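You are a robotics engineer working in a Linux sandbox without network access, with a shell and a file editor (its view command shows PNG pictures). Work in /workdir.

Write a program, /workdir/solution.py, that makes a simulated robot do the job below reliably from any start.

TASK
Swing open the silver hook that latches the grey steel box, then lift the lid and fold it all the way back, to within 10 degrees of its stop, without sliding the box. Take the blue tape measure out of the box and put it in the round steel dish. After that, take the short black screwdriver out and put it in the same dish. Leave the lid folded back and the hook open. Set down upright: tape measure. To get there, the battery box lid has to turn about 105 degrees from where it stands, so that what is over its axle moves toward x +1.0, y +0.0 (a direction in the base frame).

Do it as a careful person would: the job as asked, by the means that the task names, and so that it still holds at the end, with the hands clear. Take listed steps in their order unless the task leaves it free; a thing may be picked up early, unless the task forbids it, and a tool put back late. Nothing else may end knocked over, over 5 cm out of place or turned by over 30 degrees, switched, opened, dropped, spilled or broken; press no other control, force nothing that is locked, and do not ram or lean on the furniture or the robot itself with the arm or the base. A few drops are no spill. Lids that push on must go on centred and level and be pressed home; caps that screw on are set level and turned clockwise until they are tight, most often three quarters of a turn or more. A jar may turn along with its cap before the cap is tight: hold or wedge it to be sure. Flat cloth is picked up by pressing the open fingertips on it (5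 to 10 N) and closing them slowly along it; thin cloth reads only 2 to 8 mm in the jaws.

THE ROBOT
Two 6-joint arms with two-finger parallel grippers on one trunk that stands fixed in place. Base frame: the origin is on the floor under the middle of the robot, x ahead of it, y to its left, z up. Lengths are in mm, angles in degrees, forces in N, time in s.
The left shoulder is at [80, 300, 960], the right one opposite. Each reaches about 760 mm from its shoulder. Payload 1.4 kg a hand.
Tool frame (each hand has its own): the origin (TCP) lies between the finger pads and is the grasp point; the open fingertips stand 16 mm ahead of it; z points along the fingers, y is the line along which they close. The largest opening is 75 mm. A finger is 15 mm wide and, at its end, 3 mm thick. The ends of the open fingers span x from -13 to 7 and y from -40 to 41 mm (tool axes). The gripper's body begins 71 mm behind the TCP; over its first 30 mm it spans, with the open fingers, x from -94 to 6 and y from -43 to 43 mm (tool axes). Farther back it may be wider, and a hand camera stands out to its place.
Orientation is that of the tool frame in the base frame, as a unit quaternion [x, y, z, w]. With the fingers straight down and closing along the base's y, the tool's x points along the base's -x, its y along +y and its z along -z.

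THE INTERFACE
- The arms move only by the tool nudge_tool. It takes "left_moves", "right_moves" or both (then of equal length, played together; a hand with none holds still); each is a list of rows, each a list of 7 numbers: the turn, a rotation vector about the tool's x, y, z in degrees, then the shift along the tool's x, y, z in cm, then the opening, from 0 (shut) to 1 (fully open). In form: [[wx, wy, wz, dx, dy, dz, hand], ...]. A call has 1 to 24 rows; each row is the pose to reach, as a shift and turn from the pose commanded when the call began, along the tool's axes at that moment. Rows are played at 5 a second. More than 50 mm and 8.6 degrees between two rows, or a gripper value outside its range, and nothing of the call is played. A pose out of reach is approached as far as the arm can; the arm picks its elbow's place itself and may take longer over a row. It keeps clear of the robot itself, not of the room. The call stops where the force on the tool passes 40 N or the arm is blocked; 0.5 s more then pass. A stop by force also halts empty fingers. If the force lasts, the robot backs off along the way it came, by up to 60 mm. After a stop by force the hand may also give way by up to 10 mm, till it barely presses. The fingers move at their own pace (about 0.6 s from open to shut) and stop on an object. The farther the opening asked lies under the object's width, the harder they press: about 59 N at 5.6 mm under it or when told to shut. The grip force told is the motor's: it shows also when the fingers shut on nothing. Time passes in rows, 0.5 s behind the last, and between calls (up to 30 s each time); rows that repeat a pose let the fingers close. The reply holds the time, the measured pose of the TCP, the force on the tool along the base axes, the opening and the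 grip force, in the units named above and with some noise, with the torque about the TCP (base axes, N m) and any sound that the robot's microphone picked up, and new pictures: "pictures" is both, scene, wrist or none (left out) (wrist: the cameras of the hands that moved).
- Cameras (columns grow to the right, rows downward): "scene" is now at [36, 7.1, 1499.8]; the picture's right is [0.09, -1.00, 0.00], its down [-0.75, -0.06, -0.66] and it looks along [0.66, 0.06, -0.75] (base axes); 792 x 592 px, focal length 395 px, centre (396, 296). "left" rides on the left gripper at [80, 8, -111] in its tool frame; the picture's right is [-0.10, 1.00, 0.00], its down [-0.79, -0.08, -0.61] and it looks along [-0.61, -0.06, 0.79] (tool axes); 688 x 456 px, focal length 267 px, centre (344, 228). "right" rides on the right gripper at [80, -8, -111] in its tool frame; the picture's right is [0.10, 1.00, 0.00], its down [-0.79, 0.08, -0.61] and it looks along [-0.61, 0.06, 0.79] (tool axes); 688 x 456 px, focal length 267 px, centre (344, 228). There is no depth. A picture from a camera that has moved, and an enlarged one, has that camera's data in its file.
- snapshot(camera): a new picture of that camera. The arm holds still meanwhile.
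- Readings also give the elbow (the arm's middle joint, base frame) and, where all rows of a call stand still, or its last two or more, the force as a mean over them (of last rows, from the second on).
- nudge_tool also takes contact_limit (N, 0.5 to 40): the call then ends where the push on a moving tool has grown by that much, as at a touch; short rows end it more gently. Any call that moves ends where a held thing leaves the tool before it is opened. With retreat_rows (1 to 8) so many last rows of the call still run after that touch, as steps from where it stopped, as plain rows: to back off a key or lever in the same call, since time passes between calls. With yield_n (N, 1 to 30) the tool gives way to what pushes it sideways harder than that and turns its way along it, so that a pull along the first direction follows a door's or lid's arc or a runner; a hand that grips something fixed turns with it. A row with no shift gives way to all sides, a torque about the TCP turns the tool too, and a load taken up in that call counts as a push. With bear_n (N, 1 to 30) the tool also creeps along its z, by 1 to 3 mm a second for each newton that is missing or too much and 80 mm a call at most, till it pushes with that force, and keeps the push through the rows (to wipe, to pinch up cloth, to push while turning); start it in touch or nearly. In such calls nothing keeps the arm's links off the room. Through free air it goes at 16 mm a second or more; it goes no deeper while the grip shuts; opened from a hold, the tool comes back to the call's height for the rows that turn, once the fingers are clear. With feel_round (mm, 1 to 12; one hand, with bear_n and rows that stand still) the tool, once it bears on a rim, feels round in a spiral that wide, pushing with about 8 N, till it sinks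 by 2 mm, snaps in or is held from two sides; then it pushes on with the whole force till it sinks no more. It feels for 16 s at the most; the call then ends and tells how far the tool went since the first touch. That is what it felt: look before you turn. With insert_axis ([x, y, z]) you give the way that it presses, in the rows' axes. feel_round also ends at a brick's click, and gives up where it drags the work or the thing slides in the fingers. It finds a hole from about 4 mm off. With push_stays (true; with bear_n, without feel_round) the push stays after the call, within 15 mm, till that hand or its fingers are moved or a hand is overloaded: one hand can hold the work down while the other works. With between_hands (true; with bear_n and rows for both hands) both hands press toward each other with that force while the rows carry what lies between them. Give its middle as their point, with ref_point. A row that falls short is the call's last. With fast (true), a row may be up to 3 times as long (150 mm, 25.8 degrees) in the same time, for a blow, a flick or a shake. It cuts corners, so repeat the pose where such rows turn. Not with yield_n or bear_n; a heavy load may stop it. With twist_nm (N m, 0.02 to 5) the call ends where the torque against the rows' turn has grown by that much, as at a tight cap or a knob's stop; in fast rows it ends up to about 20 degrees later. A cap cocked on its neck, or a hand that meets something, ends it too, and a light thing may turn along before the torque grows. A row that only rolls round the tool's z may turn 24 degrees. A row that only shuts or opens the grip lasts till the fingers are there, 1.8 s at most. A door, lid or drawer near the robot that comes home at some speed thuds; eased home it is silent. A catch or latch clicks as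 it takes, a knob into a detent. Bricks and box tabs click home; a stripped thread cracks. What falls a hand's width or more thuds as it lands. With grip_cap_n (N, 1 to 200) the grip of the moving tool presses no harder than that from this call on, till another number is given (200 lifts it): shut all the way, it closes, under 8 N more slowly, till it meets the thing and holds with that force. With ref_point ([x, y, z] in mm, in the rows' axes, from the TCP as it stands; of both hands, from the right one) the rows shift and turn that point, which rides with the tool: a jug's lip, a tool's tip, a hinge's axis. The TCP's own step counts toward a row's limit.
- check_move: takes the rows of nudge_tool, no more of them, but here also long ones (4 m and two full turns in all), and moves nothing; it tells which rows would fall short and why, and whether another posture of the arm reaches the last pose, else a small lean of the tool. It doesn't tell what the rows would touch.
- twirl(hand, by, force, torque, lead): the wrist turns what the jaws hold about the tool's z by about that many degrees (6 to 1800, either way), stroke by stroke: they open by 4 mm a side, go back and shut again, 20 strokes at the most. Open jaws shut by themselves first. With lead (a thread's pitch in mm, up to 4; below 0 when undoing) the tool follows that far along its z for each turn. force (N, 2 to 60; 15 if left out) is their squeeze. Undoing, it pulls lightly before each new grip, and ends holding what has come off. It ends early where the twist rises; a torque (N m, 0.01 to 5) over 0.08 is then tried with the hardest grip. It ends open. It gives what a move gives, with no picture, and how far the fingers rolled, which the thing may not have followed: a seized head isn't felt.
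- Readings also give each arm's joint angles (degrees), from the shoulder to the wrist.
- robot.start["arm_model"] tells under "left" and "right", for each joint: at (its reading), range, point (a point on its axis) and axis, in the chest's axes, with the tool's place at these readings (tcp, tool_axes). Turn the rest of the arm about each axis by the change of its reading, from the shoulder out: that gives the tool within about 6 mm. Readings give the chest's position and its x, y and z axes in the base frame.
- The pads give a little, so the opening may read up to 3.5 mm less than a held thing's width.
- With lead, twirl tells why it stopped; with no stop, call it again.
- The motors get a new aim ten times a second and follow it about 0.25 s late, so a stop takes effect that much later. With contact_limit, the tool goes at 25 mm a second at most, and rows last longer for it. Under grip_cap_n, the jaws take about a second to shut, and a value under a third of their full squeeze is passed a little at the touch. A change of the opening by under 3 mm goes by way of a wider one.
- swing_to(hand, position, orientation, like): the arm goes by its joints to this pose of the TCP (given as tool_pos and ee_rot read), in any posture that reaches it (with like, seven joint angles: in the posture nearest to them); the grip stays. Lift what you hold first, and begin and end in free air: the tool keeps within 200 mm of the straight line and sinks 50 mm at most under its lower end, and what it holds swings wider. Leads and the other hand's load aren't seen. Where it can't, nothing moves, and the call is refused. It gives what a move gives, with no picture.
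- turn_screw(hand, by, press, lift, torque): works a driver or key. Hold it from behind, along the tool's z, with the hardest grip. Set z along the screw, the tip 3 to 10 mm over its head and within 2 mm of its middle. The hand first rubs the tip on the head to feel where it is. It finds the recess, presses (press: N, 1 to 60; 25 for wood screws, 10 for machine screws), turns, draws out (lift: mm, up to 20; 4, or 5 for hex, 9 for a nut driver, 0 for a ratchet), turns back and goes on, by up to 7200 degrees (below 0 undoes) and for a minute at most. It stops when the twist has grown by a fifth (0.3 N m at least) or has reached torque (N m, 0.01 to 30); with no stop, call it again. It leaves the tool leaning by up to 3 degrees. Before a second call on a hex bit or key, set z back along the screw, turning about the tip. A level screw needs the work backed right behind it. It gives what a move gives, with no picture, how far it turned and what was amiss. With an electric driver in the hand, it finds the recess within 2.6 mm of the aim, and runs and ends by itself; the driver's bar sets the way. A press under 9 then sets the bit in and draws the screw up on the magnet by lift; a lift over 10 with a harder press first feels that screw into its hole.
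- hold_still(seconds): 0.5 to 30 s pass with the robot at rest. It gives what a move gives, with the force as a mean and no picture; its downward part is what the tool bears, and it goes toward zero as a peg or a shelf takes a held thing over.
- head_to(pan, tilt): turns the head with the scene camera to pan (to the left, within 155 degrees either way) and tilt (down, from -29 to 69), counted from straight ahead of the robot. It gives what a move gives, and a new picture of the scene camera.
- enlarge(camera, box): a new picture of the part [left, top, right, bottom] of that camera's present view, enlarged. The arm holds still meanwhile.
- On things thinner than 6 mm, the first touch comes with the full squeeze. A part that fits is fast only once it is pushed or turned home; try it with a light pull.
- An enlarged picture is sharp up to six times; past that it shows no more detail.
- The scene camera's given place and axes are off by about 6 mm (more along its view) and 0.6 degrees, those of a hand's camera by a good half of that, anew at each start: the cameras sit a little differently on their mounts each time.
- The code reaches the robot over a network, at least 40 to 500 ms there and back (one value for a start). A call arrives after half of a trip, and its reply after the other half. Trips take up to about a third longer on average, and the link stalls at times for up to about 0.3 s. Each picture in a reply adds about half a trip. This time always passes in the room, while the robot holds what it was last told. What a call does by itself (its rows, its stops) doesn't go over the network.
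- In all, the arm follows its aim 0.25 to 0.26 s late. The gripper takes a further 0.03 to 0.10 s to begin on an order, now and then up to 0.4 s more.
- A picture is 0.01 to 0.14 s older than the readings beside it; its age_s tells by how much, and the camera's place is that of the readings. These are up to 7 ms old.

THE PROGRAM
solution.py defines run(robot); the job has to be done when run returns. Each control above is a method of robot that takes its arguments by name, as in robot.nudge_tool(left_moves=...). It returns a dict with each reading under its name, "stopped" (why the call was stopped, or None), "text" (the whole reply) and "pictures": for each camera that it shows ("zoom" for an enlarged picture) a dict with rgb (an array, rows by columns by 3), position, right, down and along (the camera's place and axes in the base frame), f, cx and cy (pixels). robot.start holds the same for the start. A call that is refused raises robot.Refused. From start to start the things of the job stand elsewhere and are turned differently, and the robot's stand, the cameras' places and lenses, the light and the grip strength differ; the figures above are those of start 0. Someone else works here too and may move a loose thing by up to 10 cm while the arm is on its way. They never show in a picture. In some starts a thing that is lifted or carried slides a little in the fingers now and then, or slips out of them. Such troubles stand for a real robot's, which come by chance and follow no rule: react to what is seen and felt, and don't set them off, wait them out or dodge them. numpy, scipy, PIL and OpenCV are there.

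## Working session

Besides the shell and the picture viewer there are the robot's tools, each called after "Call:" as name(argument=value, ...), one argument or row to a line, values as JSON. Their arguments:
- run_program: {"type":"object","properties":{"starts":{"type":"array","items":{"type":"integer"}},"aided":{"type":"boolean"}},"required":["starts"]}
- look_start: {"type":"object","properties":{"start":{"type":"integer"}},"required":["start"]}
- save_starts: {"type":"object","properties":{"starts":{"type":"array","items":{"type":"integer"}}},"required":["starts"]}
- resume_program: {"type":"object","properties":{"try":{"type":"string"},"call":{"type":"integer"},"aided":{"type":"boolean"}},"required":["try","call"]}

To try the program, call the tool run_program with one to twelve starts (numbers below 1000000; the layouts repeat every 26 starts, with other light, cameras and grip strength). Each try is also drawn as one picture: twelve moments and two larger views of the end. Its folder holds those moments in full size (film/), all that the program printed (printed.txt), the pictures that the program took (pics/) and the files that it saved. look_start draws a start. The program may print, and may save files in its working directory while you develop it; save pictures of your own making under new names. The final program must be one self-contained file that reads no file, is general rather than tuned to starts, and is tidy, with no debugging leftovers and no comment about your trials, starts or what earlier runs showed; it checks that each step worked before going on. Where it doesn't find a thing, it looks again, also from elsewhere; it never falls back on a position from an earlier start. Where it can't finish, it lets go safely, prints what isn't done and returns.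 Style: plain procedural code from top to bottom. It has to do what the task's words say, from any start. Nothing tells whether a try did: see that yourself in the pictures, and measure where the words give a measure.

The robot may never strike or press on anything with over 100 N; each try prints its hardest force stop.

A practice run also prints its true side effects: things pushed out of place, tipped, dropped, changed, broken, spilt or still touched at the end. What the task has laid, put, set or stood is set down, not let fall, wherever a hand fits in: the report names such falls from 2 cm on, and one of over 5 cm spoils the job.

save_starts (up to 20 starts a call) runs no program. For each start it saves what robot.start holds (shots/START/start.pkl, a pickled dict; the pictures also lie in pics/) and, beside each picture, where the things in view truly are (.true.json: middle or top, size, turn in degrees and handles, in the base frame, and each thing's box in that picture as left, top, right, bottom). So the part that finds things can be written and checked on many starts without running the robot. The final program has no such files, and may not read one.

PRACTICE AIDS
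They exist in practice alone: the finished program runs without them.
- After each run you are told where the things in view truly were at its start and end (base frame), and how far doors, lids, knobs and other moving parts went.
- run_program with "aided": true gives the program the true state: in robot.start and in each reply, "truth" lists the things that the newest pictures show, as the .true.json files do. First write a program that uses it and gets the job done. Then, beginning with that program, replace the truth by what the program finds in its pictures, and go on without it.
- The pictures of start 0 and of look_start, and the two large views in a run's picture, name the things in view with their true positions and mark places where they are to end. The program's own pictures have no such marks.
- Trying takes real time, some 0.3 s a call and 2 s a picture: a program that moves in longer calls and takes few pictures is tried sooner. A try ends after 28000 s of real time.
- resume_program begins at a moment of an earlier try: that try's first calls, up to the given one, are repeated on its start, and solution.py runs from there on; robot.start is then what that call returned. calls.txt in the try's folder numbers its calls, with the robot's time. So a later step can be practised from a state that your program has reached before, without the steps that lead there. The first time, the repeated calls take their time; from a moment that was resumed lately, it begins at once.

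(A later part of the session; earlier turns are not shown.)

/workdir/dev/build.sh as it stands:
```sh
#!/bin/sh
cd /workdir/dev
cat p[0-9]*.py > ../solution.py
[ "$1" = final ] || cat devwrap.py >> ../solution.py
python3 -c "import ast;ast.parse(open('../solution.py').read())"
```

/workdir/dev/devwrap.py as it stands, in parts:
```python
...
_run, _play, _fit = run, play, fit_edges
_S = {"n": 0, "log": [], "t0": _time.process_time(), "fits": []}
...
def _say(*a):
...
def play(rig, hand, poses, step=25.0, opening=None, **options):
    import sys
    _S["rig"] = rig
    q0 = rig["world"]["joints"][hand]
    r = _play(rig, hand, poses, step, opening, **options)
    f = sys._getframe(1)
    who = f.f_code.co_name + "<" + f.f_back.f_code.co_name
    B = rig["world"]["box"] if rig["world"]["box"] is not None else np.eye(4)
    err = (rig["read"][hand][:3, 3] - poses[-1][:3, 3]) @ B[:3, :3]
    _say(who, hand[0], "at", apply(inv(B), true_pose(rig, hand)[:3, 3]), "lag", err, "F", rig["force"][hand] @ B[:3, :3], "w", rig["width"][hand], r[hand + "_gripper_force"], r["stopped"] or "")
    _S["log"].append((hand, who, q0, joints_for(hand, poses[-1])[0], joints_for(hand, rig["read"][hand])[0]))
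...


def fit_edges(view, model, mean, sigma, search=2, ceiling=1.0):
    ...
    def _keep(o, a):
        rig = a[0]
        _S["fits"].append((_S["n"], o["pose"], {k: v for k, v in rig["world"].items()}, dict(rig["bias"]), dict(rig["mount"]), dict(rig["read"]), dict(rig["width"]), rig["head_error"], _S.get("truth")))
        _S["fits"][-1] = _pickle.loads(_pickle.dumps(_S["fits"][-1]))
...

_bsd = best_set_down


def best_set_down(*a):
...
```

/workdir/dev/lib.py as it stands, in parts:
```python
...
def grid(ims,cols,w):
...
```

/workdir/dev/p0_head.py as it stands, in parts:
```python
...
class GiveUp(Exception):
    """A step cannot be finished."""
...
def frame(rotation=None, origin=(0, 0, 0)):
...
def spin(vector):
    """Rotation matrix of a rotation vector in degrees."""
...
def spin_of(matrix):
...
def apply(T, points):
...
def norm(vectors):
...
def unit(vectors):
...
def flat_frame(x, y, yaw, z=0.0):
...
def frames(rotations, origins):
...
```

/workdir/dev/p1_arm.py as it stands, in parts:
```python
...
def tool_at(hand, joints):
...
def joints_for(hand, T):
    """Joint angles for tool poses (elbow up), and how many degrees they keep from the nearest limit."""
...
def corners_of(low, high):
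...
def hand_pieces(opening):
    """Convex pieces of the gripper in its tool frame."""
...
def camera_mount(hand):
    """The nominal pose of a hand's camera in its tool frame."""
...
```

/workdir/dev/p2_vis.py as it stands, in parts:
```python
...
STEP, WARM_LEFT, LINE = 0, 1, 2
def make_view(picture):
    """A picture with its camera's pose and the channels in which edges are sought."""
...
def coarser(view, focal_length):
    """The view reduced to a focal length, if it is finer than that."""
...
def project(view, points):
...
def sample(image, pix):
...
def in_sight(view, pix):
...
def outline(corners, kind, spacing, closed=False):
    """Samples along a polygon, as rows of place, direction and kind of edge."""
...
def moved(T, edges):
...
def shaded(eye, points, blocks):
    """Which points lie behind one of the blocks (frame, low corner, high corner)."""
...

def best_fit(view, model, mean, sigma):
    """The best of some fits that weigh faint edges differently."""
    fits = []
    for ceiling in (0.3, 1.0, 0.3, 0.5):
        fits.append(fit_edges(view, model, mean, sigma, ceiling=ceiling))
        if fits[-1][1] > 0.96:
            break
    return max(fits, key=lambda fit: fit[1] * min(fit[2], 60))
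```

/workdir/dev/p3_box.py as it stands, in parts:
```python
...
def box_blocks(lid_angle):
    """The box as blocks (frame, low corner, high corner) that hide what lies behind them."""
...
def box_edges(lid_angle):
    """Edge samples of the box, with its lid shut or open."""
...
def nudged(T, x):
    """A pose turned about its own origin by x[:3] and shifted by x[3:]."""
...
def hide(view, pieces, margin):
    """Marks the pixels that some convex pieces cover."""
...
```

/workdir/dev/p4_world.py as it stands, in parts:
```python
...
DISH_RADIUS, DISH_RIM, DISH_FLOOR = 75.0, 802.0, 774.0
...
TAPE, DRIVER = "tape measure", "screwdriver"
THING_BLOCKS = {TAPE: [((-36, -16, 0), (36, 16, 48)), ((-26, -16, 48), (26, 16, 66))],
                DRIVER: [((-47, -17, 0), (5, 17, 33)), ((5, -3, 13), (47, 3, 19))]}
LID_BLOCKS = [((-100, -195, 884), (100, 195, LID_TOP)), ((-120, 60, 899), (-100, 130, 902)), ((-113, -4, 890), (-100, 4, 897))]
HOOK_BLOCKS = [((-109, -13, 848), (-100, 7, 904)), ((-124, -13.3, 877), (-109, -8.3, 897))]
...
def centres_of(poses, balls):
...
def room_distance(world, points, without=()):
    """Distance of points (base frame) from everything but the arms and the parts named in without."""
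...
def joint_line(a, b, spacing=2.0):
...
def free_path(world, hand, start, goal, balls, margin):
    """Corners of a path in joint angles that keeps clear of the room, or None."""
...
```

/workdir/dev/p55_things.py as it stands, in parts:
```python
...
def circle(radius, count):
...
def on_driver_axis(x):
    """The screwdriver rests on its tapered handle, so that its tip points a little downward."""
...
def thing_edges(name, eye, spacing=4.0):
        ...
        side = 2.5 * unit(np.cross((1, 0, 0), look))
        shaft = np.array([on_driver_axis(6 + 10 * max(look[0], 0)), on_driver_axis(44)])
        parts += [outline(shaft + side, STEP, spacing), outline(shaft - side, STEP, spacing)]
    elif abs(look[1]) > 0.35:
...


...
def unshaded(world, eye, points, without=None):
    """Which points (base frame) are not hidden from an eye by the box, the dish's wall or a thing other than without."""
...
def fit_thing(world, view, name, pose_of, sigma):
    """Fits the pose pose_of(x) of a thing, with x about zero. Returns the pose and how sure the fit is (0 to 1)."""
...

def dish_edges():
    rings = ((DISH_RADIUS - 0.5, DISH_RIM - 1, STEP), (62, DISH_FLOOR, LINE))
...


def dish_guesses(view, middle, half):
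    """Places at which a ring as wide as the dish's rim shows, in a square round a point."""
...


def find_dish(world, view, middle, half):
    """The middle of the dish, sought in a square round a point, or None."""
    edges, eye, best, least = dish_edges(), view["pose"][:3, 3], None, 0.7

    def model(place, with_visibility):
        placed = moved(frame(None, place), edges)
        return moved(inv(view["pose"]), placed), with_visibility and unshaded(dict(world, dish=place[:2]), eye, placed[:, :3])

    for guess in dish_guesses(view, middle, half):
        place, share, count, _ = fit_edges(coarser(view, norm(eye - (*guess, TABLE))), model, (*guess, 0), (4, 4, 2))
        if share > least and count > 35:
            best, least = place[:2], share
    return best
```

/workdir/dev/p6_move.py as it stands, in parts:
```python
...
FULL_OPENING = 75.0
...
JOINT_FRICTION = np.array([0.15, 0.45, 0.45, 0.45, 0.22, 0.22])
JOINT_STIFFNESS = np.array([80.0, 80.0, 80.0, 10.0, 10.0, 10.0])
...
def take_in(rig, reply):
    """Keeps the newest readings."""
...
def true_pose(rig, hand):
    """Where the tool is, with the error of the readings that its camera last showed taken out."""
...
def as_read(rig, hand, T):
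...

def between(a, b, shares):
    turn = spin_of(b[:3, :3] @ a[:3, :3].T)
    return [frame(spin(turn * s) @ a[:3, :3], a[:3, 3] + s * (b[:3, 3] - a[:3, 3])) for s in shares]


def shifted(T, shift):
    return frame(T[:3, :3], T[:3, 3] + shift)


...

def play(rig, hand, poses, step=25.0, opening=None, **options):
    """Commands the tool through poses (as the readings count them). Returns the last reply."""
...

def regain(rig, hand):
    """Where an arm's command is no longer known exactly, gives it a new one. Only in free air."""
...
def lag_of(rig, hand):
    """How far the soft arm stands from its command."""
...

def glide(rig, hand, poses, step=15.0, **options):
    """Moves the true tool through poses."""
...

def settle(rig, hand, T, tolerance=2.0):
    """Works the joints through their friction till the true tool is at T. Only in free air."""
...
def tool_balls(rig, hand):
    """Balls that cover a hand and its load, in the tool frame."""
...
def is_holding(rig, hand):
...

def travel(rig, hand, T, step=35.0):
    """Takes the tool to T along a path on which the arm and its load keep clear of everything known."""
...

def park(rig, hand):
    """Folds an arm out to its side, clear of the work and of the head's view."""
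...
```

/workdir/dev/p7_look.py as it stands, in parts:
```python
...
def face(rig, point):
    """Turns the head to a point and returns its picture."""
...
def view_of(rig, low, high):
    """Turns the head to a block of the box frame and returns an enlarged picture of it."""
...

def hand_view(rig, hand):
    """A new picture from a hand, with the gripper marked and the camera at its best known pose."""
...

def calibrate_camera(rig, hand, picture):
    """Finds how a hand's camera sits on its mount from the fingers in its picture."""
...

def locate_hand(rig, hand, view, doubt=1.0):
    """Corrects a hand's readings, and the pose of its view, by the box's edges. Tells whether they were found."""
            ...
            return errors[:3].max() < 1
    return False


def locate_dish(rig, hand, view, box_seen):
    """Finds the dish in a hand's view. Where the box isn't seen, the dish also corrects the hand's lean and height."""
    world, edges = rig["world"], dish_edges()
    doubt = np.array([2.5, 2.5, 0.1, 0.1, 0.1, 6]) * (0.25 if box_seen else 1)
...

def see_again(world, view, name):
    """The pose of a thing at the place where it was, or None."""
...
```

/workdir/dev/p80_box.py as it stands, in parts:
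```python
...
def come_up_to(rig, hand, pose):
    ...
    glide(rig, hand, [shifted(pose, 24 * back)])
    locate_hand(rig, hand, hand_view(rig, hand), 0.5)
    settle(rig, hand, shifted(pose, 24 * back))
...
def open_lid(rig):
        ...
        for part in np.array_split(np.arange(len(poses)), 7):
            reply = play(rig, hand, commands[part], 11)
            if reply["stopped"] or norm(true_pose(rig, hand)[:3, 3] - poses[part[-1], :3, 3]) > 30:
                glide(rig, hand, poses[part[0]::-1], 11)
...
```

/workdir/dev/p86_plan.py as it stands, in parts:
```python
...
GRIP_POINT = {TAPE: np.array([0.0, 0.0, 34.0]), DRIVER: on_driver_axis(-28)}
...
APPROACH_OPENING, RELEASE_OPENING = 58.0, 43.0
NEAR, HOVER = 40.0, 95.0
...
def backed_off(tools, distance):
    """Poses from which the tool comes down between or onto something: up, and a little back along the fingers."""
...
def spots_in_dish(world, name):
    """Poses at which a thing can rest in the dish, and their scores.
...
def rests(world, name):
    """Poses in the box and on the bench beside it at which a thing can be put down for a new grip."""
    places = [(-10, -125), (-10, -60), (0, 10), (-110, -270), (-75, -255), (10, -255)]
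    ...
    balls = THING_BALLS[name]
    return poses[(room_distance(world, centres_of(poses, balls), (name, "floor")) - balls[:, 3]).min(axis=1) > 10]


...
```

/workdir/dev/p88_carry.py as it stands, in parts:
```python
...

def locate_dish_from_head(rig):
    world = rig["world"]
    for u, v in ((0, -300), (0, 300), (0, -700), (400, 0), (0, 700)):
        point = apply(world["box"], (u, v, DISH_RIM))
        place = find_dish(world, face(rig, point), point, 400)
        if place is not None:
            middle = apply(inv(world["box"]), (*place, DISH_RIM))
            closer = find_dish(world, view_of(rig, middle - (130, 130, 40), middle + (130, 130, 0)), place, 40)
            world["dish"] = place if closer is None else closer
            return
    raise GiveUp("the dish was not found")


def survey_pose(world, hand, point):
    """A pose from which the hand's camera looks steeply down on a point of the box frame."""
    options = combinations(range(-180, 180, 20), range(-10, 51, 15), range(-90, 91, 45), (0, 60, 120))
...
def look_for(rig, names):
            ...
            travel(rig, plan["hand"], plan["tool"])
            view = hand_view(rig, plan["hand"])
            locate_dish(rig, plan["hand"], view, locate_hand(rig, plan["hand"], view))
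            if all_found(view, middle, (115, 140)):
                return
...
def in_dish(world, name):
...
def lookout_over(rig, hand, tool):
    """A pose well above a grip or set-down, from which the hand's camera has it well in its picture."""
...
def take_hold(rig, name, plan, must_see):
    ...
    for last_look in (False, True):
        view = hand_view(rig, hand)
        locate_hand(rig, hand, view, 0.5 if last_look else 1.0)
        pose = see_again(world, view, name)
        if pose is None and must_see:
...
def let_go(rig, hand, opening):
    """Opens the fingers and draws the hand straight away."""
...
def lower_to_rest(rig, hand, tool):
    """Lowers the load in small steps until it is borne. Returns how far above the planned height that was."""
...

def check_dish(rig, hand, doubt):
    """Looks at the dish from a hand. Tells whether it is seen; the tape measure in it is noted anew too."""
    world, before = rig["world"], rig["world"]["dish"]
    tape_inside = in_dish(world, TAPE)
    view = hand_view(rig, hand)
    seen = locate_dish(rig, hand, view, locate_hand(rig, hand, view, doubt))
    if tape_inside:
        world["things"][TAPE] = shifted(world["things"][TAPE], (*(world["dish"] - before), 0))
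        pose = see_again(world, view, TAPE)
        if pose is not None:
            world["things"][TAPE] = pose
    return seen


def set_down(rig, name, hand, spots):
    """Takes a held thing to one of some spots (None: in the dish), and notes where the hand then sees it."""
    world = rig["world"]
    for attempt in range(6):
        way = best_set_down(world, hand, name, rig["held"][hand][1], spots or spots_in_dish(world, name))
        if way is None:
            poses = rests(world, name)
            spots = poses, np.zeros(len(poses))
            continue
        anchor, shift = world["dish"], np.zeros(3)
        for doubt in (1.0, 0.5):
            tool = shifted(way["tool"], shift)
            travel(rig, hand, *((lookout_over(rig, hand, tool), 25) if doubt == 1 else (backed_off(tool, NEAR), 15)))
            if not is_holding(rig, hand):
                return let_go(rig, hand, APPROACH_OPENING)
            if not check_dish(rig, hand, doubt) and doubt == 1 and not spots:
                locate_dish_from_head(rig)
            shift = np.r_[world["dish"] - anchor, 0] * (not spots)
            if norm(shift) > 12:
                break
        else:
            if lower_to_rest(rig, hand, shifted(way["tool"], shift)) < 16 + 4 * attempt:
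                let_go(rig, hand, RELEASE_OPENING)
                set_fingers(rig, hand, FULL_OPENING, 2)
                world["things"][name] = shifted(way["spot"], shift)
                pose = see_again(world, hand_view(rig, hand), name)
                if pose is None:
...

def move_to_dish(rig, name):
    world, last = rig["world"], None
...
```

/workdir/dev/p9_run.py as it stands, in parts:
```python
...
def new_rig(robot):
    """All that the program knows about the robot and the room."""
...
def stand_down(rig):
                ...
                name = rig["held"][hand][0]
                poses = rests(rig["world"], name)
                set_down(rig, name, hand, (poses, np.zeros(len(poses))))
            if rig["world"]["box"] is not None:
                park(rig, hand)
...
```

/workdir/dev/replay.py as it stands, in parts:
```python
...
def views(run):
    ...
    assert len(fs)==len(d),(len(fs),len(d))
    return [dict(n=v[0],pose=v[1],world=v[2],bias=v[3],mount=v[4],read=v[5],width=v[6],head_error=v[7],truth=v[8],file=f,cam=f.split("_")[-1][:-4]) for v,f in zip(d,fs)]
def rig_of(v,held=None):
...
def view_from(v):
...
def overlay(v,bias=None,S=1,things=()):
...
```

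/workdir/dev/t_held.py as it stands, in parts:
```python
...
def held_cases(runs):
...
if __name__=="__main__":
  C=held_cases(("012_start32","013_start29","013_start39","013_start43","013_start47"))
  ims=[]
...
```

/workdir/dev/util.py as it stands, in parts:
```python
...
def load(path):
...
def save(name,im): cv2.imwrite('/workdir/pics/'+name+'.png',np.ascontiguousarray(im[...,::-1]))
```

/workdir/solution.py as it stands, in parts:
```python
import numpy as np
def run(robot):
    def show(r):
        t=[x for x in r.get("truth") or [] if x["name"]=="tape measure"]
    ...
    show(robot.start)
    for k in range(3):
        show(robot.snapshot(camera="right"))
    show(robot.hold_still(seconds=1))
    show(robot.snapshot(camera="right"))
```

View /workdir/pics/t.png

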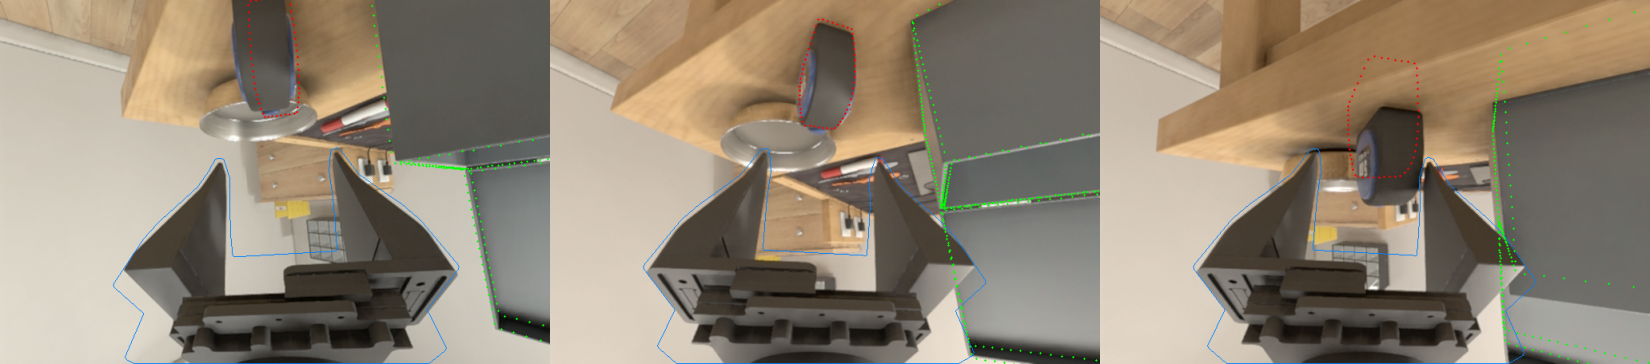

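```bash
cd /workdir/dev; python - <<'E'
from replay import *
V={v["n"]:v for v in views("013_start47")}
v=V[100];w=view_from(v);world=v["world"];h="right"
edges, blocks = box_edges(world["lid"]), box_blocks(world["lid"])
read, mount, to_box = v["read"][h], v["mount"][h], inv(world["box"])
def model(x, vis):
    camera = to_box @ nudged(read, x) @ mount
    return moved(inv(camera), edges), vis and ~shaded(camera[:3, 3], edges[:, :3], blocks)
F=[]
for k in range(14):
    m=v["bias"][h]+np.r_[RANDOM.normal(size=3)*3,RANDOM.normal(size=2)*8,RANDOM.uniform(-45,10)]
    F.append(fit_edges(w,model,m,np.repeat([4,10.],3)))
F.sort(key=lambda f:-f[1])
for f in F[:4]: print(f[0],f[1],f[2],f[3])
print("bias before",v["bias"][h])
for n in (95,98,100,117,121,128): print(n,V[n]["world"]["joints"][h],joints_for(h,V[n]["read"][h])[0], json.load(open(V[n]["file"][:-4]+".json")).get("age_s"))
T=[(TAPE,v["world"]["box"]@flat_frame(-101.5,-274,-45,760))]
save("t",grid([overlay(v,F[0][0],things=T),overlay(V[121],things=T)],2,688))
E
sed -n '113,124p' ../runs/013_start47/calls.txt | cut -c1-160
```

```text
[  1.51   1.23  -2.02 -33.69  -7.15 -13.26] 0.8850574712643678 87 [0.21 0.21 0.11 0.55 0.5  0.57]
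[  2.8   -0.06  -2.    -8.4   18.41 -28.94] 0.8493150684931506 73 [2.69 2.58 0.12 1.94 1.95 2.52]
[  2.59   0.17  -2.   -33.53  -6.94 -15.06] 0.8461538461538461 91 [0.22 0.24 0.11 0.57 0.51 0.58]
[  6.68  -3.83  -1.91  -6.54  20.29 -31.38] 0.8375 80 [0.26 0.27 0.09 0.57 0.55 0.5 ]
bias before [  3.21  -2.05   0.68 -10.74   7.41   4.96]
95 [ 25.3  58.6  41.1  50.9 101.1  23.6] [ 25.32  58.65  41.09  50.88 101.1   23.64] 0.029
98 [23.9 64.1 31.8 52.3 93.2 10.6] [23.88 64.02 32.09 52.22 93.24 10.64] 0.026
100 [24.5 53.1 73.5  6.4 96.1 10.6] [24.5  53.12 73.71  6.61 96.09 10.67] 0.049
117 [25.6 66.  28.4 53.1 97.2 11. ] [25.6  65.95 28.49 53.06 97.25 11.07] 0.048
121 [ 27.5  55.4  69.8   8.2 102.8   8.1] [ 27.51  55.38  69.75   8.33 102.83   8.12] 0.035
128 [19.6 75.  26.5 27.8 80.7 -7.4] [19.56 75.49 26.1  28.02 80.78 -7.4 ] 0.022
113 267.6 s nudge_tool
114 272.9 s nudge_tool
115 278.2 s nudge_tool
116 279.9 s nudge_tool
117 280.1 s snapshot
118 283.3 s nudge_tool
119 284.2 s nudge_tool
120 285.2 s nudge_tool
121 285.4 s snapshot
122 287.6 s nudge_tool
123 288.6 s nudge_tool
124 289.9 s nudge_tool
```

View /workdir/pics/t.png

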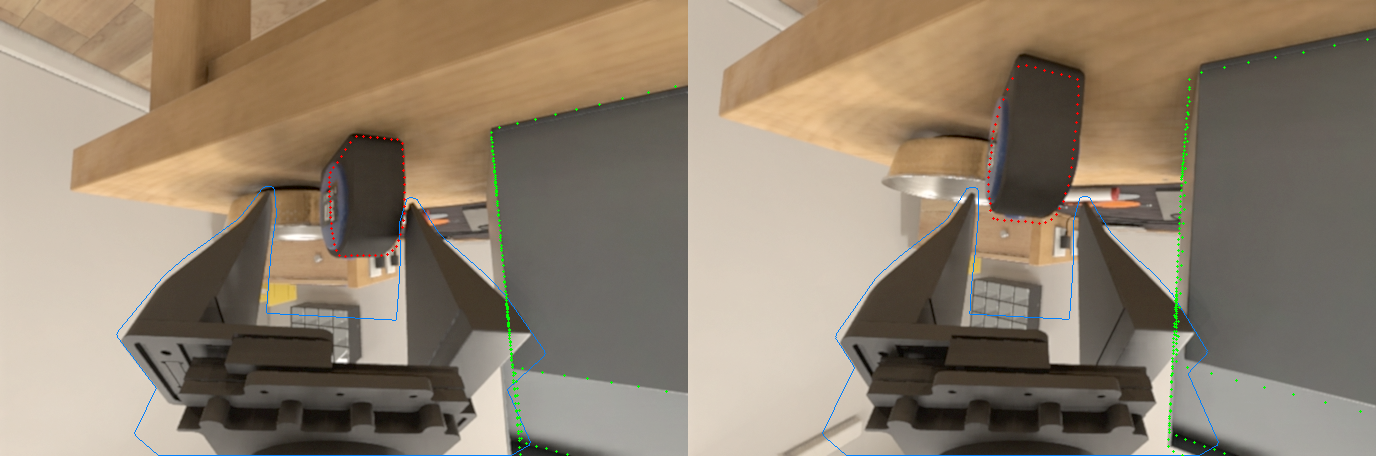

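```bash
cd /workdir/dev; cat p[0-9]*.py > ../solution.py; cat >> ../solution.py <<'E'

def run(robot):
    import pickle
    np.set_printoptions(precision=1, suppress=True, linewidth=200)
    rig = new_rig_from(robot)
    h="right"
    regain(rig,h)
    A=np.array([25.6,66,28.4,53.1,97.2,11]);B=joints_for(h,shifted(tool_at(h,[27.5,55.4,69.8,8.2,102.8,8.1]),(0,0,15)))[0]
    out=[]
    def go(q0,q1,rows,tag):
        r=play(rig,h,list(tool_at(h,q0+np.linspace(0,1,rows+1)[1:,None]*(q1-q0))),50)
        print(tag,r["time"],r["right_joint angles"],r["right_ft_force"],lag_of(rig,h),r["stopped"])
        for k in range(3):
            p=robot.snapshot(camera=h)["pictures"][h]
            out.append((tag,k,p))
            r=take_in(rig,robot.hold_still(seconds=0.5+k))
            print("   ",r["time"],r["right_joint angles"],r["right_ft_force"],lag_of(rig,h))
    go(A,B,10,"AB fast");go(B,A,10,"BA fast");go(A,B,30,"AB slow");go(B,A,30,"BA slow")
    pickle.dump(out,open("probe.pkl","wb"))

def new_rig_from(robot):
    class R: start=robot.hold_still(seconds=0.5)
    rig=new_rig(R);rig["robot"]=robot;rig["opening"]["right"]=58
    return rig
E
```

```text
(no output)
```

Call:
resume_program(
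  try="013_start47",
  call=116,
)

```text
start 47: the program ran to its end; ended at 331 s after 32 calls; force stops 0; side effects: none; picture: runs/015_start47/film.png
truly, at the start (base frame, mm): battery box hook middle [430.0, 137.0, 880.0], turned to 0.0 degrees (shut 0.0, open 70.0); battery box lid middle [500.0, 219.0, 904.0], turned to -0.0 degrees (shut 0.0, open 105.0); dish top [744.0, -66.0, 774.0], turned 50.0 degrees; steel parts dish middle [744.0, -66.0, 781.0], turned 50.0 degrees; sanding block middle [233.0, 445.0, 775.0], turned -45.0 degrees; spinner nut middle [277.0, 787.0, 874.0], turned -89.0 degrees; black propeller middle [288.0, 788.0, 874.0], turned -89.0 degrees; motor bell middle [311.0, 788.0, 874.0], turned to 0.0 degrees (shut 0.0, open 360.0); 4 mm hex key middle [491.0, 470.0, 762.0], turned -25.0 degrees; big battery middle [396.0, 707.0, 781.0], turned -167.0 degrees; steel battery box middle [502.0, 219.0, 821.0], turned -45.0 degrees; logger's USB plug middle [570.0, 571.0, 764.0], turned 141.0 degrees
truly, at the end (base frame, mm): battery box hook middle [443.0, 124.0, 858.0], turned to 66.0 degrees (shut 0.0, open 70.0); battery box lid middle [606.0, 325.0, 980.0], turned to 105.0 degrees (shut 0.0, open 105.0); tape measure middle [625.0, -47.0, 793.0], turned 0.0 degrees; dish top [744.0, -66.0, 774.0], turned 50.0 degrees; stubby screwdriver middle [453.0, 255.0, 780.0], turned -45.0 degrees; steel parts dish middle [744.0, -66.0, 781.0], turned 50.0 degrees; steel battery box middle [502.0, 219.0, 821.0], turned -45.0 degrees; marker pen middle [854.0, 91.0, 769.0], turned -42.0 degrees; grey propeller middle [899.0, 122.0, 765.0], turned -39.0 degrees; cell checker middle [702.0, 333.0, 773.0],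 turned -37.0 degrees; orange propeller middle [938.0, 167.0, 765.0], turned -49.0 degrees
truly, parts that move: battery box hook turns from 0 (shut) to 70 (open) degrees: 0 at the start, 0 to 66 on the way, 66 at the end; battery box lid turns from 0 (shut) to 105 (open) degrees: -0 at the start, -0 to 105 on the way, 105 at the end; motor bell turns from 0 (shut) to 360 (open) degrees: 0 at the start, 0 to 0 on the way, 0 at the end
AB fast 282.9 [27.3, 55.0, 0.0, 69.5, 11.1, 102.4, 8.3] [3.6, 2.0, -2.7] [ -6.3  -4.  -16.1] None
    284.4 [27.3, 55.1, 0.0, 69.3, 10.9, 102.3, 8.3] [0.3, -1.4, -2.0] [ -4.6  -3.2 -14.8]
    286.9 [27.3, 55.0, 0.0, 69.2, 10.9, 102.4, 8.3] [-0.6, -0.5, -1.5] [ -4.5  -3.  -14.4]
    290.4 [27.3, 55.0, 0.0, 69.2, 10.9, 102.4, 8.3] [-0.5, 0.2, -0.7] [ -4.3  -2.9 -13.6]
BA fast 293.1 [25.8, 66.1, 0.0, 29.0, 53.2, 97.7, 10.7] [0.8, 0.5, -0.5] [-2.9 -0.5 -5. ] None
    294.6 [25.8, 66.1, 0.0, 28.8, 53.2, 97.7, 10.7] [6.5, 4.2, 2.5] [-2.1 -0.1 -3.3]
    297.1 [25.8, 66.1, 0.0, 28.9, 53.2, 97.7, 10.7] [6.6, 3.4, 1.2] [-2.1 -0.2 -3.4]
    300.6 [25.8, 66.0, 0.0, 28.9, 53.2, 97.7, 10.7] [5.8, 3.2, 0.7] [-2.1 -0.3 -3.5]
AB slow 308.1 [27.2, 54.8, 0.0, 68.8, 10.7, 102.5, 8.2] [5.8, 3.6, -2.2] [-1.  -2.4 -8.4] None
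    309.6 [27.2, 54.8, 0.0, 68.8, 10.7, 102.5, 8.2] [5.8, 2.4, -1.2] [-1.  -2.4 -8.5]
    312.1 [27.2, 54.8, 0.0, 68.8, 10.7, 102.5, 8.2] [4.7, 2.7, -1.1] [-1.1 -2.3 -8.4]
    315.7 [27.3, 54.8, 0.0, 68.8, 10.7, 102.5, 8.2] [5.5, 2.7, -0.5] [-1.2 -2.3 -8.3]
BA slow 323.1 [25.9, 65.7, 0.0, 30.2, 51.8, 97.8, 10.8] [3.9, 3.6, -0.1] [-1.   0.9 -5.4] None
    324.6 [25.9, 65.7, 0.0, 30.3, 51.8, 97.8, 10.8] [4.7, 3.0, 1.0] [-1.   0.9 -5.4]
    327.1 [25.9, 65.7, 0.0, 30.3, 51.8, 97.8, 10.8] [3.5, 1.6, 0.4] [-1.   0.8 -5.4]
    330.6 [25.9, 65.7, 0.0, 30.3, 51.8, 97.8, 10.8] [4.0, 2.9, 0.3] [-1.   0.7 -5.3]
```

```bash
cd /workdir/dev; ls ../runs/015_start47; python - <<'E'
from replay import *
V={v["n"]:v for v in views("013_start47")}
v=V[121];world=v["world"];h="right";mount=v["mount"][h];to_box=inv(world["box"])
edges, blocks = box_edges(world["lid"]), box_blocks(world["lid"])
for tag,k,p in pickle.load(open("/workdir/runs/015_start47/probe.pkl","rb")):
    w=make_view(p);read=w["pose"]@inv(camera_mount(h));w["pose"]=read@mount
    hide(w,[apply(read,q) for q in hand_pieces(58)],3)
    def model(x, vis):
        camera = to_box @ nudged(read, x) @ mount
        return moved(inv(camera), edges), vis and ~shaded(camera[:3, 3], edges[:, :3], blocks)
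    F=[fit_edges(w,model,v["bias"][h]+(j>0)*np.r_[RANDOM.normal(size=3)*2,RANDOM.normal(size=3)*12],np.repeat([3,9.],3)) for j in range(8)]
    f=max(F,key=lambda f:f[1]*min(f[2],100))
    print(tag,k,f[0].round(1),round(f[1],2),f[2],f[3][3:].round(1))
E
```

```text
calls.txt
film
film.png
pics
printed.txt
probe.pkl
solution.py
AB fast 0 [  3.9  -2.3   0.2 -14.7   1.3   1.4] 1.0 75 [0.4 0.4 2.6]
AB fast 1 [  4.1  -2.9  -1.1 -13.1   1.    7.1] 1.0 99 [0.4 0.4 0.4]
AB fast 2 [  4.   -2.8  -1.  -13.1   1.1   7.3] 1.0 99 [0.4 0.4 0.4]
BA fast 0 [  3.5  -2.6   0.8 -10.6   3.7  18.4] 0.99 233 [1.2 1.3 0.9]
BA fast 1 [  3.1  -1.5   0.8 -11.8   7.1   4.6] 0.95 211 [0.5 0.5 0.4]
BA fast 2 [  3.1  -1.5   0.7 -11.8   7.1   4.5] 0.95 211 [0.5 0.5 0.4]
AB slow 0 [  3.1  -2.   -1.9 -13.4   1.    8.3] 0.97 107 [0.4 0.4 0.4]
AB slow 1 [  3.1  -2.   -1.8 -13.3   1.1   8.3] 0.96 107 [0.4 0.4 0.4]
AB slow 2 [  3.   -2.   -1.8 -13.3   1.1   8.4] 0.97 107 [0.4 0.4 0.4]
BA slow 0 [  3.2  -1.6   0.8 -11.8   7.2   3.8] 0.97 209 [0.5 0.5 0.5]
BA slow 1 [  3.2  -1.6   0.8 -11.8   7.2   3.9] 0.95 209 [0.5 0.5 0.5]
BA slow 2 [  3.2  -1.7   0.8 -11.6   7.3   3.6] 0.95 209 [0.5 0.5 0.4]
```

```bash
cd /workdir/dev; cat > ed.py <<'E'
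def sub(f,a,b,n=1):
    s=open(f).read();assert s.count(a)>=1 and (n==0 or s.count(a)==n),(f,a[:60],s.count(a));open(f,"w").write(s.replace(a,b))
def cut(f,a,b,new):
    """replace from the start of a up to (not including) b; b=None: to the end"""
    s=open(f).read();i=s.index(a);j=len(s) if b is None else s.index(b,i+1);open(f,"w").write(s[:i]+new+s[j:])
E
python - <<'E'
from ed import *
# ---- vision
cut("p2_vis.py","def best_fit",None,'''def best_fit(view, model, mean, sigma):
    """The best of some fits that weigh faint edges differently."""
    def worth(fit):
        return fit[1] * min(fit[2] / 60, 1) - 0.006 * norm((fit[0] - mean) / sigma) ** 2

    fits = []
    for ceiling in (0.3, 1.0, 0.3, 0.5):
        fits.append(fit_edges(view, model, mean, sigma, ceiling=ceiling))
        if worth(fits[-1]) > 0.94:
            break
    return max(fits, key=worth)
''')
sub("p55_things.py","        shaft = np.array([on_driver_axis(6 + 10 * max(look[0], 0)), on_driver_axis(44)])\n",
 "        behind_handle = 13 * max(look[0], 0) / max(norm(look[1:]), 0.35)\n        shaft = np.array([on_driver_axis(6 + behind_handle), on_driver_axis(44)])\n")
cut("p55_things.py","def dish_edges","def dish_guesses",'''DISH_EDGES = np.vstack([outline(np.insert(circle(radius, 60), 2, height, axis=1), STEP, 10, True)
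                        for radius, height in ((DISH_RADIUS - 0.5, DISH_RIM - 1), (62, DISH_FLOOR))])


def greyness(view, place):
    """How much less warm in colour a dish at some place would be than the bench round it (0 to 0.3)."""
    warmth = []
    for radii in ((30, 50, 65), (85, 95)):
        pix = project(view, np.insert(place + np.vstack([circle(radius, 40) for radius in radii]), 2, DISH_RIM, axis=1))
        warmth.append(sample(view["warm"], pix)[in_sight(view, pix)])
    return np.clip(np.median(warmth[1]) - np.median(warmth[0]), 0, 0.3) if min(map(len, warmth)) > 8 else 0.0


''')
cut("p55_things.py","def find_dish",None,'''def find_dish(world, view, middle, half):
    """The middle of the dish, sought in a square round a point, or None."""
    eye, best, least = view["pose"][:3, 3], None, 1.0

    def model(place, with_visibility):
        placed = moved(frame(None, place), DISH_EDGES)
        return moved(inv(view["pose"]), placed), with_visibility and unshaded(dict(world, dish=place[:2]), eye, placed[:, :3])

    for guess in dish_guesses(view, middle, half):
        place, share, count, _ = fit_edges(coarser(view, norm(eye - (*guess, TABLE))), model, (*guess, 0), (4, 4, 2))
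        sure = share + greyness(view, place[:2])
        if sure > least and count > 35:
            best, least = place[:2], sure
    return best
''')
# ---- moving
cut("p6_move.py","def between","def shifted",'''def between(a, b, shares):
    turn, shares = spin_of(b[:3, :3] @ a[:3, :3].T), shares[:, None]
    return frames(spin(shares * turn) @ a[:3, :3], a[:3, 3] + shares * (b[:3, 3] - a[:3, 3]))


''')
cut("p6_move.py","def play","def regain",'''def row_costs(hand, poses, step):
    """How many rows the way takes up to each of some close poses. A stretched elbow is read truly only while it moves slowly."""
    elbow = joints_for(hand, poses)[0][:, 2]
    turns = norm(spin_of(poses[1:, :3, :3] @ poses[:-1, :3, :3].transpose(0, 2, 1)))
    costs = [norm(np.diff(poses[:, :3, 3], axis=0)) / step, turns / min(7.5, 2 + step / 4),
             np.abs(np.diff(elbow)) / np.interp(elbow[1:], (40, 90), (1.5, 5))]
    return np.r_[0, np.cumsum(np.max(costs, axis=0) + 1e-6)]


def play(rig, hand, poses, step=25.0, opening=None):
    """Commands the tool through poses (as the readings count them). Tells whether the arm went all the way."""
    if opening is not None:
        rig["opening"][hand] = opening
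    rows, last, shares = [], rig["command"][hand], np.linspace(0, 1, 13)
    for pose in (within_reach(hand, T) for T in poses):
        costs = row_costs(hand, between(last, pose, shares), step)
        marks = np.linspace(0, costs[-1], max(1, int(costs[-1] + 0.95)) + 1)[1:]
        rows += list(between(last, pose, np.interp(marks, costs, shares)))
        last = pose
    for first in range(0, len(rows), 24):
        part = rows[first:first + 24]
        steps = [inv(rig["command"][hand]) @ pose for pose in part]
        moves = [[*spin_of(D[:3, :3]).tolist(), *(D[:3, 3] / 10).tolist(), rig["opening"][hand] / FULL_OPENING] for D in steps]
        reply = take_in(rig, rig["robot"].nudge_tool(**{hand + "_moves": moves}, pictures="none"))
        rig["command"][hand] = part[-1]
        if reply["stopped"] or "out of reach" in reply["text"]:
            rig["command"][hand], rig["adrift"][hand] = rig["read"][hand], True
        if reply["stopped"]:
            return False
    return True


''')
cut("p6_move.py","def glide","def settle",'''def giving_way(hand, joints, forces):
    """How far the soft joints give way while the tool pushes with some forces."""
    levers = tool_at(hand, joints[:, None] + 0.01 * np.eye(6))[..., :3, 3] - tool_at(hand, joints)[:, None, :3, 3]
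    return np.degrees((levers * forces[..., None, :]).sum(axis=-1) / np.radians(0.01) / 1000 / JOINT_STIFFNESS)


def pushing(rig, hand, poses, forces):
    """The commands that take the true tool along a path while it pushes with some forces."""
    joints = joints_for(hand, np.array([as_read(rig, hand, T) for T in poses]))[0]
    return tool_at(hand, joints + giving_way(hand, joints, forces) + JOINT_FRICTION * np.tanh(np.gradient(joints, axis=0) / 0.1))


def bearing_up(rig, hand, poses):
    """The commands that hold the tool at some poses under the weight of its load."""
    if not rig["held"][hand]:
        return poses
    joints = joints_for(hand, np.array([within_reach(hand, T) for T in poses]))[0]
    return tool_at(hand, joints + giving_way(hand, joints, WEIGHT[rig["held"][hand][0]] * UP))


def glide(rig, hand, poses, step=15.0):
    """Moves the true tool through poses."""
    return play(rig, hand, bearing_up(rig, hand, [as_read(rig, hand, T) for T in poses]), step)


def set_fingers(rig, hand, opening, rows=3):
    play(rig, hand, [rig["command"][hand]] * rows, opening=opening)


''')
cut("p6_move.py","def travel","def park",'''def sweep(rig, hand, tools, step):
    """Plays a fine path in calls that each begin and end gently. Tells whether the arm went all the way."""
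    costs = row_costs(hand, tools, step)
    calls = int(costs[-1] / 20) + 1
    ramp = np.arange(int(costs[-1] / calls) + 3) + 1.0
    speeds = np.minimum(3, np.minimum(ramp, ramp[::-1]))
    for call in range(calls):
        marks = (call + np.cumsum(speeds) / speeds.sum()) * costs[-1] / calls
        rows = np.minimum(np.searchsorted(costs, marks), len(tools) - 1)
        if not play(rig, hand, bearing_up(rig, hand, tools[rows]), 48):
            return False
    return True


def travel(rig, hand, T, step=35.0):
    """Takes the tool to T along a path on which the arm and its load keep clear of everything known."""
    for margin in (35.0 if rig["held"][hand] else 28.0, 22.0, 16.0):
        regain(rig, hand)
        start, goal = (joints_for(hand, within_reach(hand, pose))[0] for pose in (rig["read"][hand], as_read(rig, hand, T)))
        path = free_path(rig["world"], hand, start, goal, tool_balls(rig, hand), margin)
        if path is None:
            continue
        joints = np.concatenate([joint_line(a, b, 0.05) for a, b in zip(path, path[1:])])
        if sweep(rig, hand, tool_at(hand, joints), step) or rig["held"][hand] and not is_holding(rig, hand):
            return
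    raise GiveUp(f"the {hand} arm has no free path")


''')
sub("p4_world.py","LID_BLOCKS =","WEIGHT = {TAPE: 2.6, DRIVER: 0.8}\nLID_BLOCKS =")
sub("p80_box.py",'''            reply = play(rig, hand, commands[part], 11)
            if reply["stopped"] or norm(''','''            if not play(rig, hand, commands[part], 11) or norm(''')
# ---- looking
cut("p7_look.py","def hand_view","def calibrate_camera",'''def see_load(rig, hand, view):
    """Notes how a held thing sits in the fingers, where it has slid in them."""
    (name, held), tool = rig["held"][hand], true_pose(rig, hand)
    point, down = apply(held, GRIP_POINT[name]), unit(-tool[2, :3] * (1, 0, 1))
    guesses = [(0, 0), (12, 0), (24, 0), (36, 0), (48, 0)] + [(0, 25), (0, -25), (12, 25), (12, -25)] * (name == DRIVER)
    fits = []
    for slide, turn in guesses:
        start = tool @ frame(spin((0, turn, 0)), point + slide * down)
        pose, sure = fit_thing(rig["world"], view, name, lambda x: start @ frame(spin(x[:3]), x[3:]) @ shifted(held, -point), [2, 6, 2, 4, 0.7, 4])
        fits.append((sure + 0.15 * (slide == turn == 0), inv(tool) @ pose))
    sure, now = max(fits, key=lambda fit: fit[0])
    if sure > 0.7 and (norm(apply(now, GRIP_POINT[name]) - point) > 5 or norm(spin_of(now[:3, :3] @ held[:3, :3].T)) > 16):
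        rig["held"][hand] = name, now


def hand_view(rig, hand):
    """A new picture from a hand, with the gripper and its load marked and the camera at its best known pose."""
    view = make_view(rig["robot"].snapshot(camera=hand)["pictures"][hand])
    rig["read"][hand] = view["pose"] @ inv(camera_mount(hand))
    tool = true_pose(rig, hand)
    view["pose"] = tool @ rig["mount"][hand]
    pieces = [apply(tool, piece) for piece in hand_pieces(rig["width"][hand])]
    if rig["held"][hand]:
        hide(view, pieces, 1)
        see_load(rig, hand, view)
        name, held = rig["held"][hand]
        pieces += [apply(tool @ held, corners_of(*block)) for block in THING_BLOCKS[name]]
    hide(view, pieces, 3)
    return view


''')
cut("p7_look.py","def locate_hand","def see_again",'''def locate_hand(rig, hand, doubt=1.0):
    """Corrects a hand's readings by the box's edges in its picture. Returns the view, and whether they fix its pose."""
    world, mount, before = rig["world"], rig["mount"][hand], rig["bias"][hand]
    edges, blocks, to_box = box_edges(world["lid"]), box_blocks(world["lid"]), inv(world["box"])

    def model(x, with_visibility):
        camera = to_box @ nudged(rig["read"][hand], x) @ mount
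        return moved(inv(camera), edges), with_visibility and ~shaded(camera[:3, 3], edges[:, :3], blocks)

    for second in (False, True):
        if second:
            take_in(rig, rig["robot"].hold_still(seconds=1.5))
        view = hand_view(rig, hand)
        x, share, count, errors = best_fit(view, model, before, np.repeat([3.0, 7.0], 3) * doubt * (1.6 if second else 1))
        if count <= 40:
            break
        if share > 0.72 and (second or norm(x[3:] - before[3:]) < 18):
            rig["bias"][hand] = x
            view["pose"] = true_pose(rig, hand) @ mount
            return view, errors[:3].max() < 1
    return view, False


def locate_dish(rig, hand, view, box_seen):
    """Finds the dish in a hand's view. Where the box isn't seen, the dish also corrects the hand's lean and height."""
    world = rig["world"]
    doubt = np.array([2.5, 2.5, 0.1, 0.1, 0.1, 6]) * (0.25 if box_seen else 1)

    def model(x, with_visibility):
        camera = nudged(rig["read"][hand], x[2:]) @ rig["mount"][hand]
        placed = moved(frame(None, (*x[:2], 0)), DISH_EDGES)
        return moved(inv(camera), placed), with_visibility and unshaded(dict(world, dish=x[:2]), camera[:3, 3], placed[:, :3])

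    for guess in [world["dish"]] + dish_guesses(view, world["dish"], 120):
        x, share, count, _ = fit_edges(view, model, np.r_[guess, rig["bias"][hand]], np.r_[6, 6, doubt])
        in_place = norm(x[:2] - world["dish"]) < 12
        if share > 0.7 and count > 28 if in_place else share + greyness(view, x[:2]) > 1 and count > 40:
            world["dish"], rig["bias"][hand] = x[:2], x[2:]
            view["pose"] = true_pose(rig, hand) @ rig["mount"][hand]
            return True
    return False


''')
sub("p80_box.py",'''        view = hand_view(rig, hand)
        if locate_hand(rig, hand, view):
            return view''','''        view, box_seen = locate_hand(rig, hand)
        if box_seen:
            return view''')
sub("p80_box.py","locate_hand(rig, hand, hand_view(rig, hand), 0.5)","locate_hand(rig, hand, 0.5)")
# ---- carrying
cut("p88_carry.py","def locate_dish_from_head","def survey_pose",'''def locate_dish_from_head(rig):
    """Looks for the dish where it was last seen and beside the box. Tells whether it was found."""
    world = rig["world"]
    points = [apply(world["box"], (u, v, DISH_RIM)) for u, v in ((0, -300), (0, 300), (0, -700), (0, 700))]
    for point in points if world["dish"] is None else [np.r_[world["dish"], DISH_RIM]]:
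        place = find_dish(world, face(rig, point), point, 400 if world["dish"] is None else 130)
        if place is not None:
            middle = apply(inv(world["box"]), (*place, DISH_RIM))
            closer = find_dish(world, view_of(rig, middle - (130, 130, 40), middle + (130, 130, 0)), place, 40)
            world["dish"] = place if closer is None else closer
            return True
    return False


''')
sub("p88_carry.py",'''            view = hand_view(rig, plan["hand"])
            locate_dish(rig, plan["hand"], view, locate_hand(rig, plan["hand"], view))
''','''            view, box_seen = locate_hand(rig, plan["hand"])
            locate_dish(rig, plan["hand"], view, box_seen)
''')
sub("p88_carry.py",'''        view = hand_view(rig, hand)
        locate_hand(rig, hand, view, 0.5 if last_look else 1.0)
''','''        view, _ = locate_hand(rig, hand, 0.5 if last_look else 1.0)
''')
sub("p88_carry.py",'''            return False
    return True


def drag''','''            return False
    hand_view(rig, hand)
    return True


def drag''')
cut("p88_carry.py","def check_dish","def move_to_dish",'''def check_dish(rig, hand, doubt):
    """Looks at the dish from a hand, and at the tape measure in it. Returns the view and whether the dish is seen."""
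    world, before = rig["world"], rig["world"]["dish"]
    tape_inside = in_dish(world, TAPE)
    view, box_seen = locate_hand(rig, hand, doubt)
    seen = locate_dish(rig, hand, view, box_seen)
    if tape_inside:
        world["things"][TAPE] = shifted(world["things"][TAPE], (*(world["dish"] - before), 0))
        pose = see_again(world, view, TAPE)
        if pose is not None:
            world["things"][TAPE] = pose
    return view, seen


def come_over(rig, hand, way, in_the_dish):
    """Brings a load to just over its spot. Returns how far that spot has shifted, or None where a new plan is needed."""
    world, load, anchor, shift = rig["world"], rig["held"][hand], rig["world"]["dish"], np.zeros(3)
    for last_look in (False, True):
        tool = shifted(way["tool"], shift)
        travel(rig, hand, *((backed_off(tool, NEAR), 15) if last_look else (lookout_over(rig, hand, tool), 25)))
        if not is_holding(rig, hand):
            return None
        if not check_dish(rig, hand, 0.5 if last_look else 1.0)[1] and in_the_dish and not last_look:
            locate_dish_from_head(rig)
        shift = np.r_[world["dish"] - anchor, 0] * in_the_dish
        if norm(shift) > 12 or rig["held"][hand] is not load:
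            return None
    return shift


def set_down(rig, name, hand, spots):
    """Takes a held thing to one of some spots (None: in the dish), and notes where the hand then sees it."""
    world, slack = rig["world"], 16
    for _ in range(9):
        way = best_set_down(world, hand, name, rig["held"][hand][1], spots or spots_in_dish(world, name))
        if way is None:
            spots = rests(world, name)
            continue
        shift = come_over(rig, hand, way, spots is None)
        too_high = np.inf if shift is None else lower_to_rest(rig, hand, shifted(way["tool"], shift))
        if not is_holding(rig, hand):
            let_go(rig, hand, RELEASE_OPENING)
            return
        if too_high < slack:
            let_go(rig, hand, RELEASE_OPENING)
            set_fingers(rig, hand, FULL_OPENING, 2)
            view, _ = check_dish(rig, hand, 0.7)
            pose = see_again(dict(world, things={**world["things"], name: shifted(way["spot"], shift)}), view, name)
            if pose is not None:
                world["things"][name] = pose
            return
        if shift is not None:
            slack += 6
            glide(rig, hand, [backed_off(true_pose(rig, hand), NEAR)])
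    raise GiveUp(f"the {name} cannot be set down")


''')
sub("p86_plan.py",'''    """Poses in the box and on the bench beside it at which a thing can be put down for a new grip."""''','''    """Poses in the box and on the bench beside it at which a thing can be put down for a new grip, and their scores."""''')
sub("p86_plan.py",'''    return poses[(room_distance(world, centres_of(poses, balls), (name, "floor")) - balls[:, 3]).min(axis=1) > 10]
''','''    poses = poses[(room_distance(world, centres_of(poses, balls), (name, "floor")) - balls[:, 3]).min(axis=1) > 10]
    return poses, np.zeros(len(poses))
''')
sub("p86_plan.py","        poses = rests(world, name)\n","        poses = rests(world, name)[0]\n")
sub("p9_run.py",'''                poses = rests(rig["world"], name)
                set_down(rig, name, hand, (poses, np.zeros(len(poses))))
''','''                set_down(rig, name, hand, rests(rig["world"], name))
''')
sub("p9_run.py","        locate_dish_from_head(rig)\n","        if not locate_dish_from_head(rig):\n            raise GiveUp(\"the dish was not found\")\n")
# ---- dev wrapper
sub("devwrap.py",'def play(rig, hand, poses, step=25.0, opening=None, **options):','def play(rig, hand, poses, step=25.0, opening=None):')
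sub("devwrap.py",'r = _play(rig, hand, poses, step, opening, **options)','r = _play(rig, hand, poses, step, opening)')
sub("devwrap.py",'rig["width"][hand], r[hand + "_gripper_force"], r["stopped"] or "")','rig["width"][hand], "" if r else "STOPPED")')
sub("devwrap.py",'who = f.f_code.co_name + "<" + f.f_back.f_code.co_name','f = f.f_back if f.f_code.co_name == "sweep" else f\n    who = f.f_code.co_name + "<" + f.f_back.f_code.co_name')
sub("devwrap.py",'rig["head_error"], _S.get("truth")))','rig["head_error"], _S.get("truth"), dict(rig["held"])))')
sub("devwrap.py",'''_bsd = best_set_down
''','''_bsd, _see_load = best_set_down, see_load


def see_load(rig, hand, view):
    before = rig["held"][hand]
    _see_load(rig, hand, view)
    name, now = rig["held"][hand]
    if rig["held"][hand] is not before:
        _say("  in_hand SLID", name, apply(now, GRIP_POINT[name]) - apply(before[1], GRIP_POINT[name]), spin_of(now[:3, :3] @ before[1][:3, :3].T))
''')
sub("replay.py","truth=v[8],","truth=v[8],held=v[9] if len(v)>9 else None,")
E
grep -n "dish_edges\|locate_hand\|APPROACH_OPENING\|rests(" p*.py t_carry.py | cut -c1-140; ./build.sh; python - <<'E'
from t_held import *
import time
C=held_cases(("013_start29","013_start39","013_start43","013_start47"))
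for run,v,name,held in C[:25]:
    h=v["cam"];rig=rig_of(v,(name,held));w=make_view(load(v["file"]));w["pose"]=true_pose(rig,h)@v["mount"][h];hide(w,[apply(true_pose(rig,h),p) for p in hand_pieces(v["width"][h])],1)
    t=time.time();see_load(rig,h,w);now=rig["held"][h][1]
    if now is not held: print(run[-2:],v["file"][-13:-4],name[:4],apply(now,GRIP_POINT[name])-apply(held,GRIP_POINT[name]),spin_of(now[:3,:3]@held[:3,:3].T),round(time.time()-t,1))
E
```

```text
p7_look.py:81:def locate_hand(rig, hand, doubt=1.0):
p80_box.py:90:        view, box_seen = locate_hand(rig, hand)
p80_box.py:102:    locate_hand(rig, hand, 0.5)
p86_plan.py:12:APPROACH_OPENING, RELEASE_OPENING = 58.0, 43.0
p86_plan.py:71:    short = np.maximum(3 - lowest(grips, fingertips(APPROACH_OPENING)), 0) / -axes[:, 2, 2]
p86_plan.py:186:def rests(world, name):
p86_plan.py:214:        poses = rests(world, name)[0]
p88_carry.py:63:            view, box_seen = locate_hand(rig, plan["hand"])
p88_carry.py:93:        view, _ = locate_hand(rig, hand, 0.5 if last_look else 1.0)
p88_carry.py:165:    view, box_seen = locate_hand(rig, hand, doubt)
p88_carry.py:197:            spots = rests(world, name)
p9_run.py:22:                set_down(rig, name, hand, rests(rig["world"], name))
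43 224_right scre [-4.77 -0.17  3.81] [ 0.98 -2.01  2.13] 1.1
47 154_right tape [39.81 -0.16 22.2 ] [ 0.06  1.45 -0.1 ] 0.7
```

```bash
cd /workdir/dev; python - <<'E'
from ed import *
sub("p6_move.py","tools[rows]), 48)","tools[rows]), 46)")
E
./build.sh
```

```text
(no output)
```

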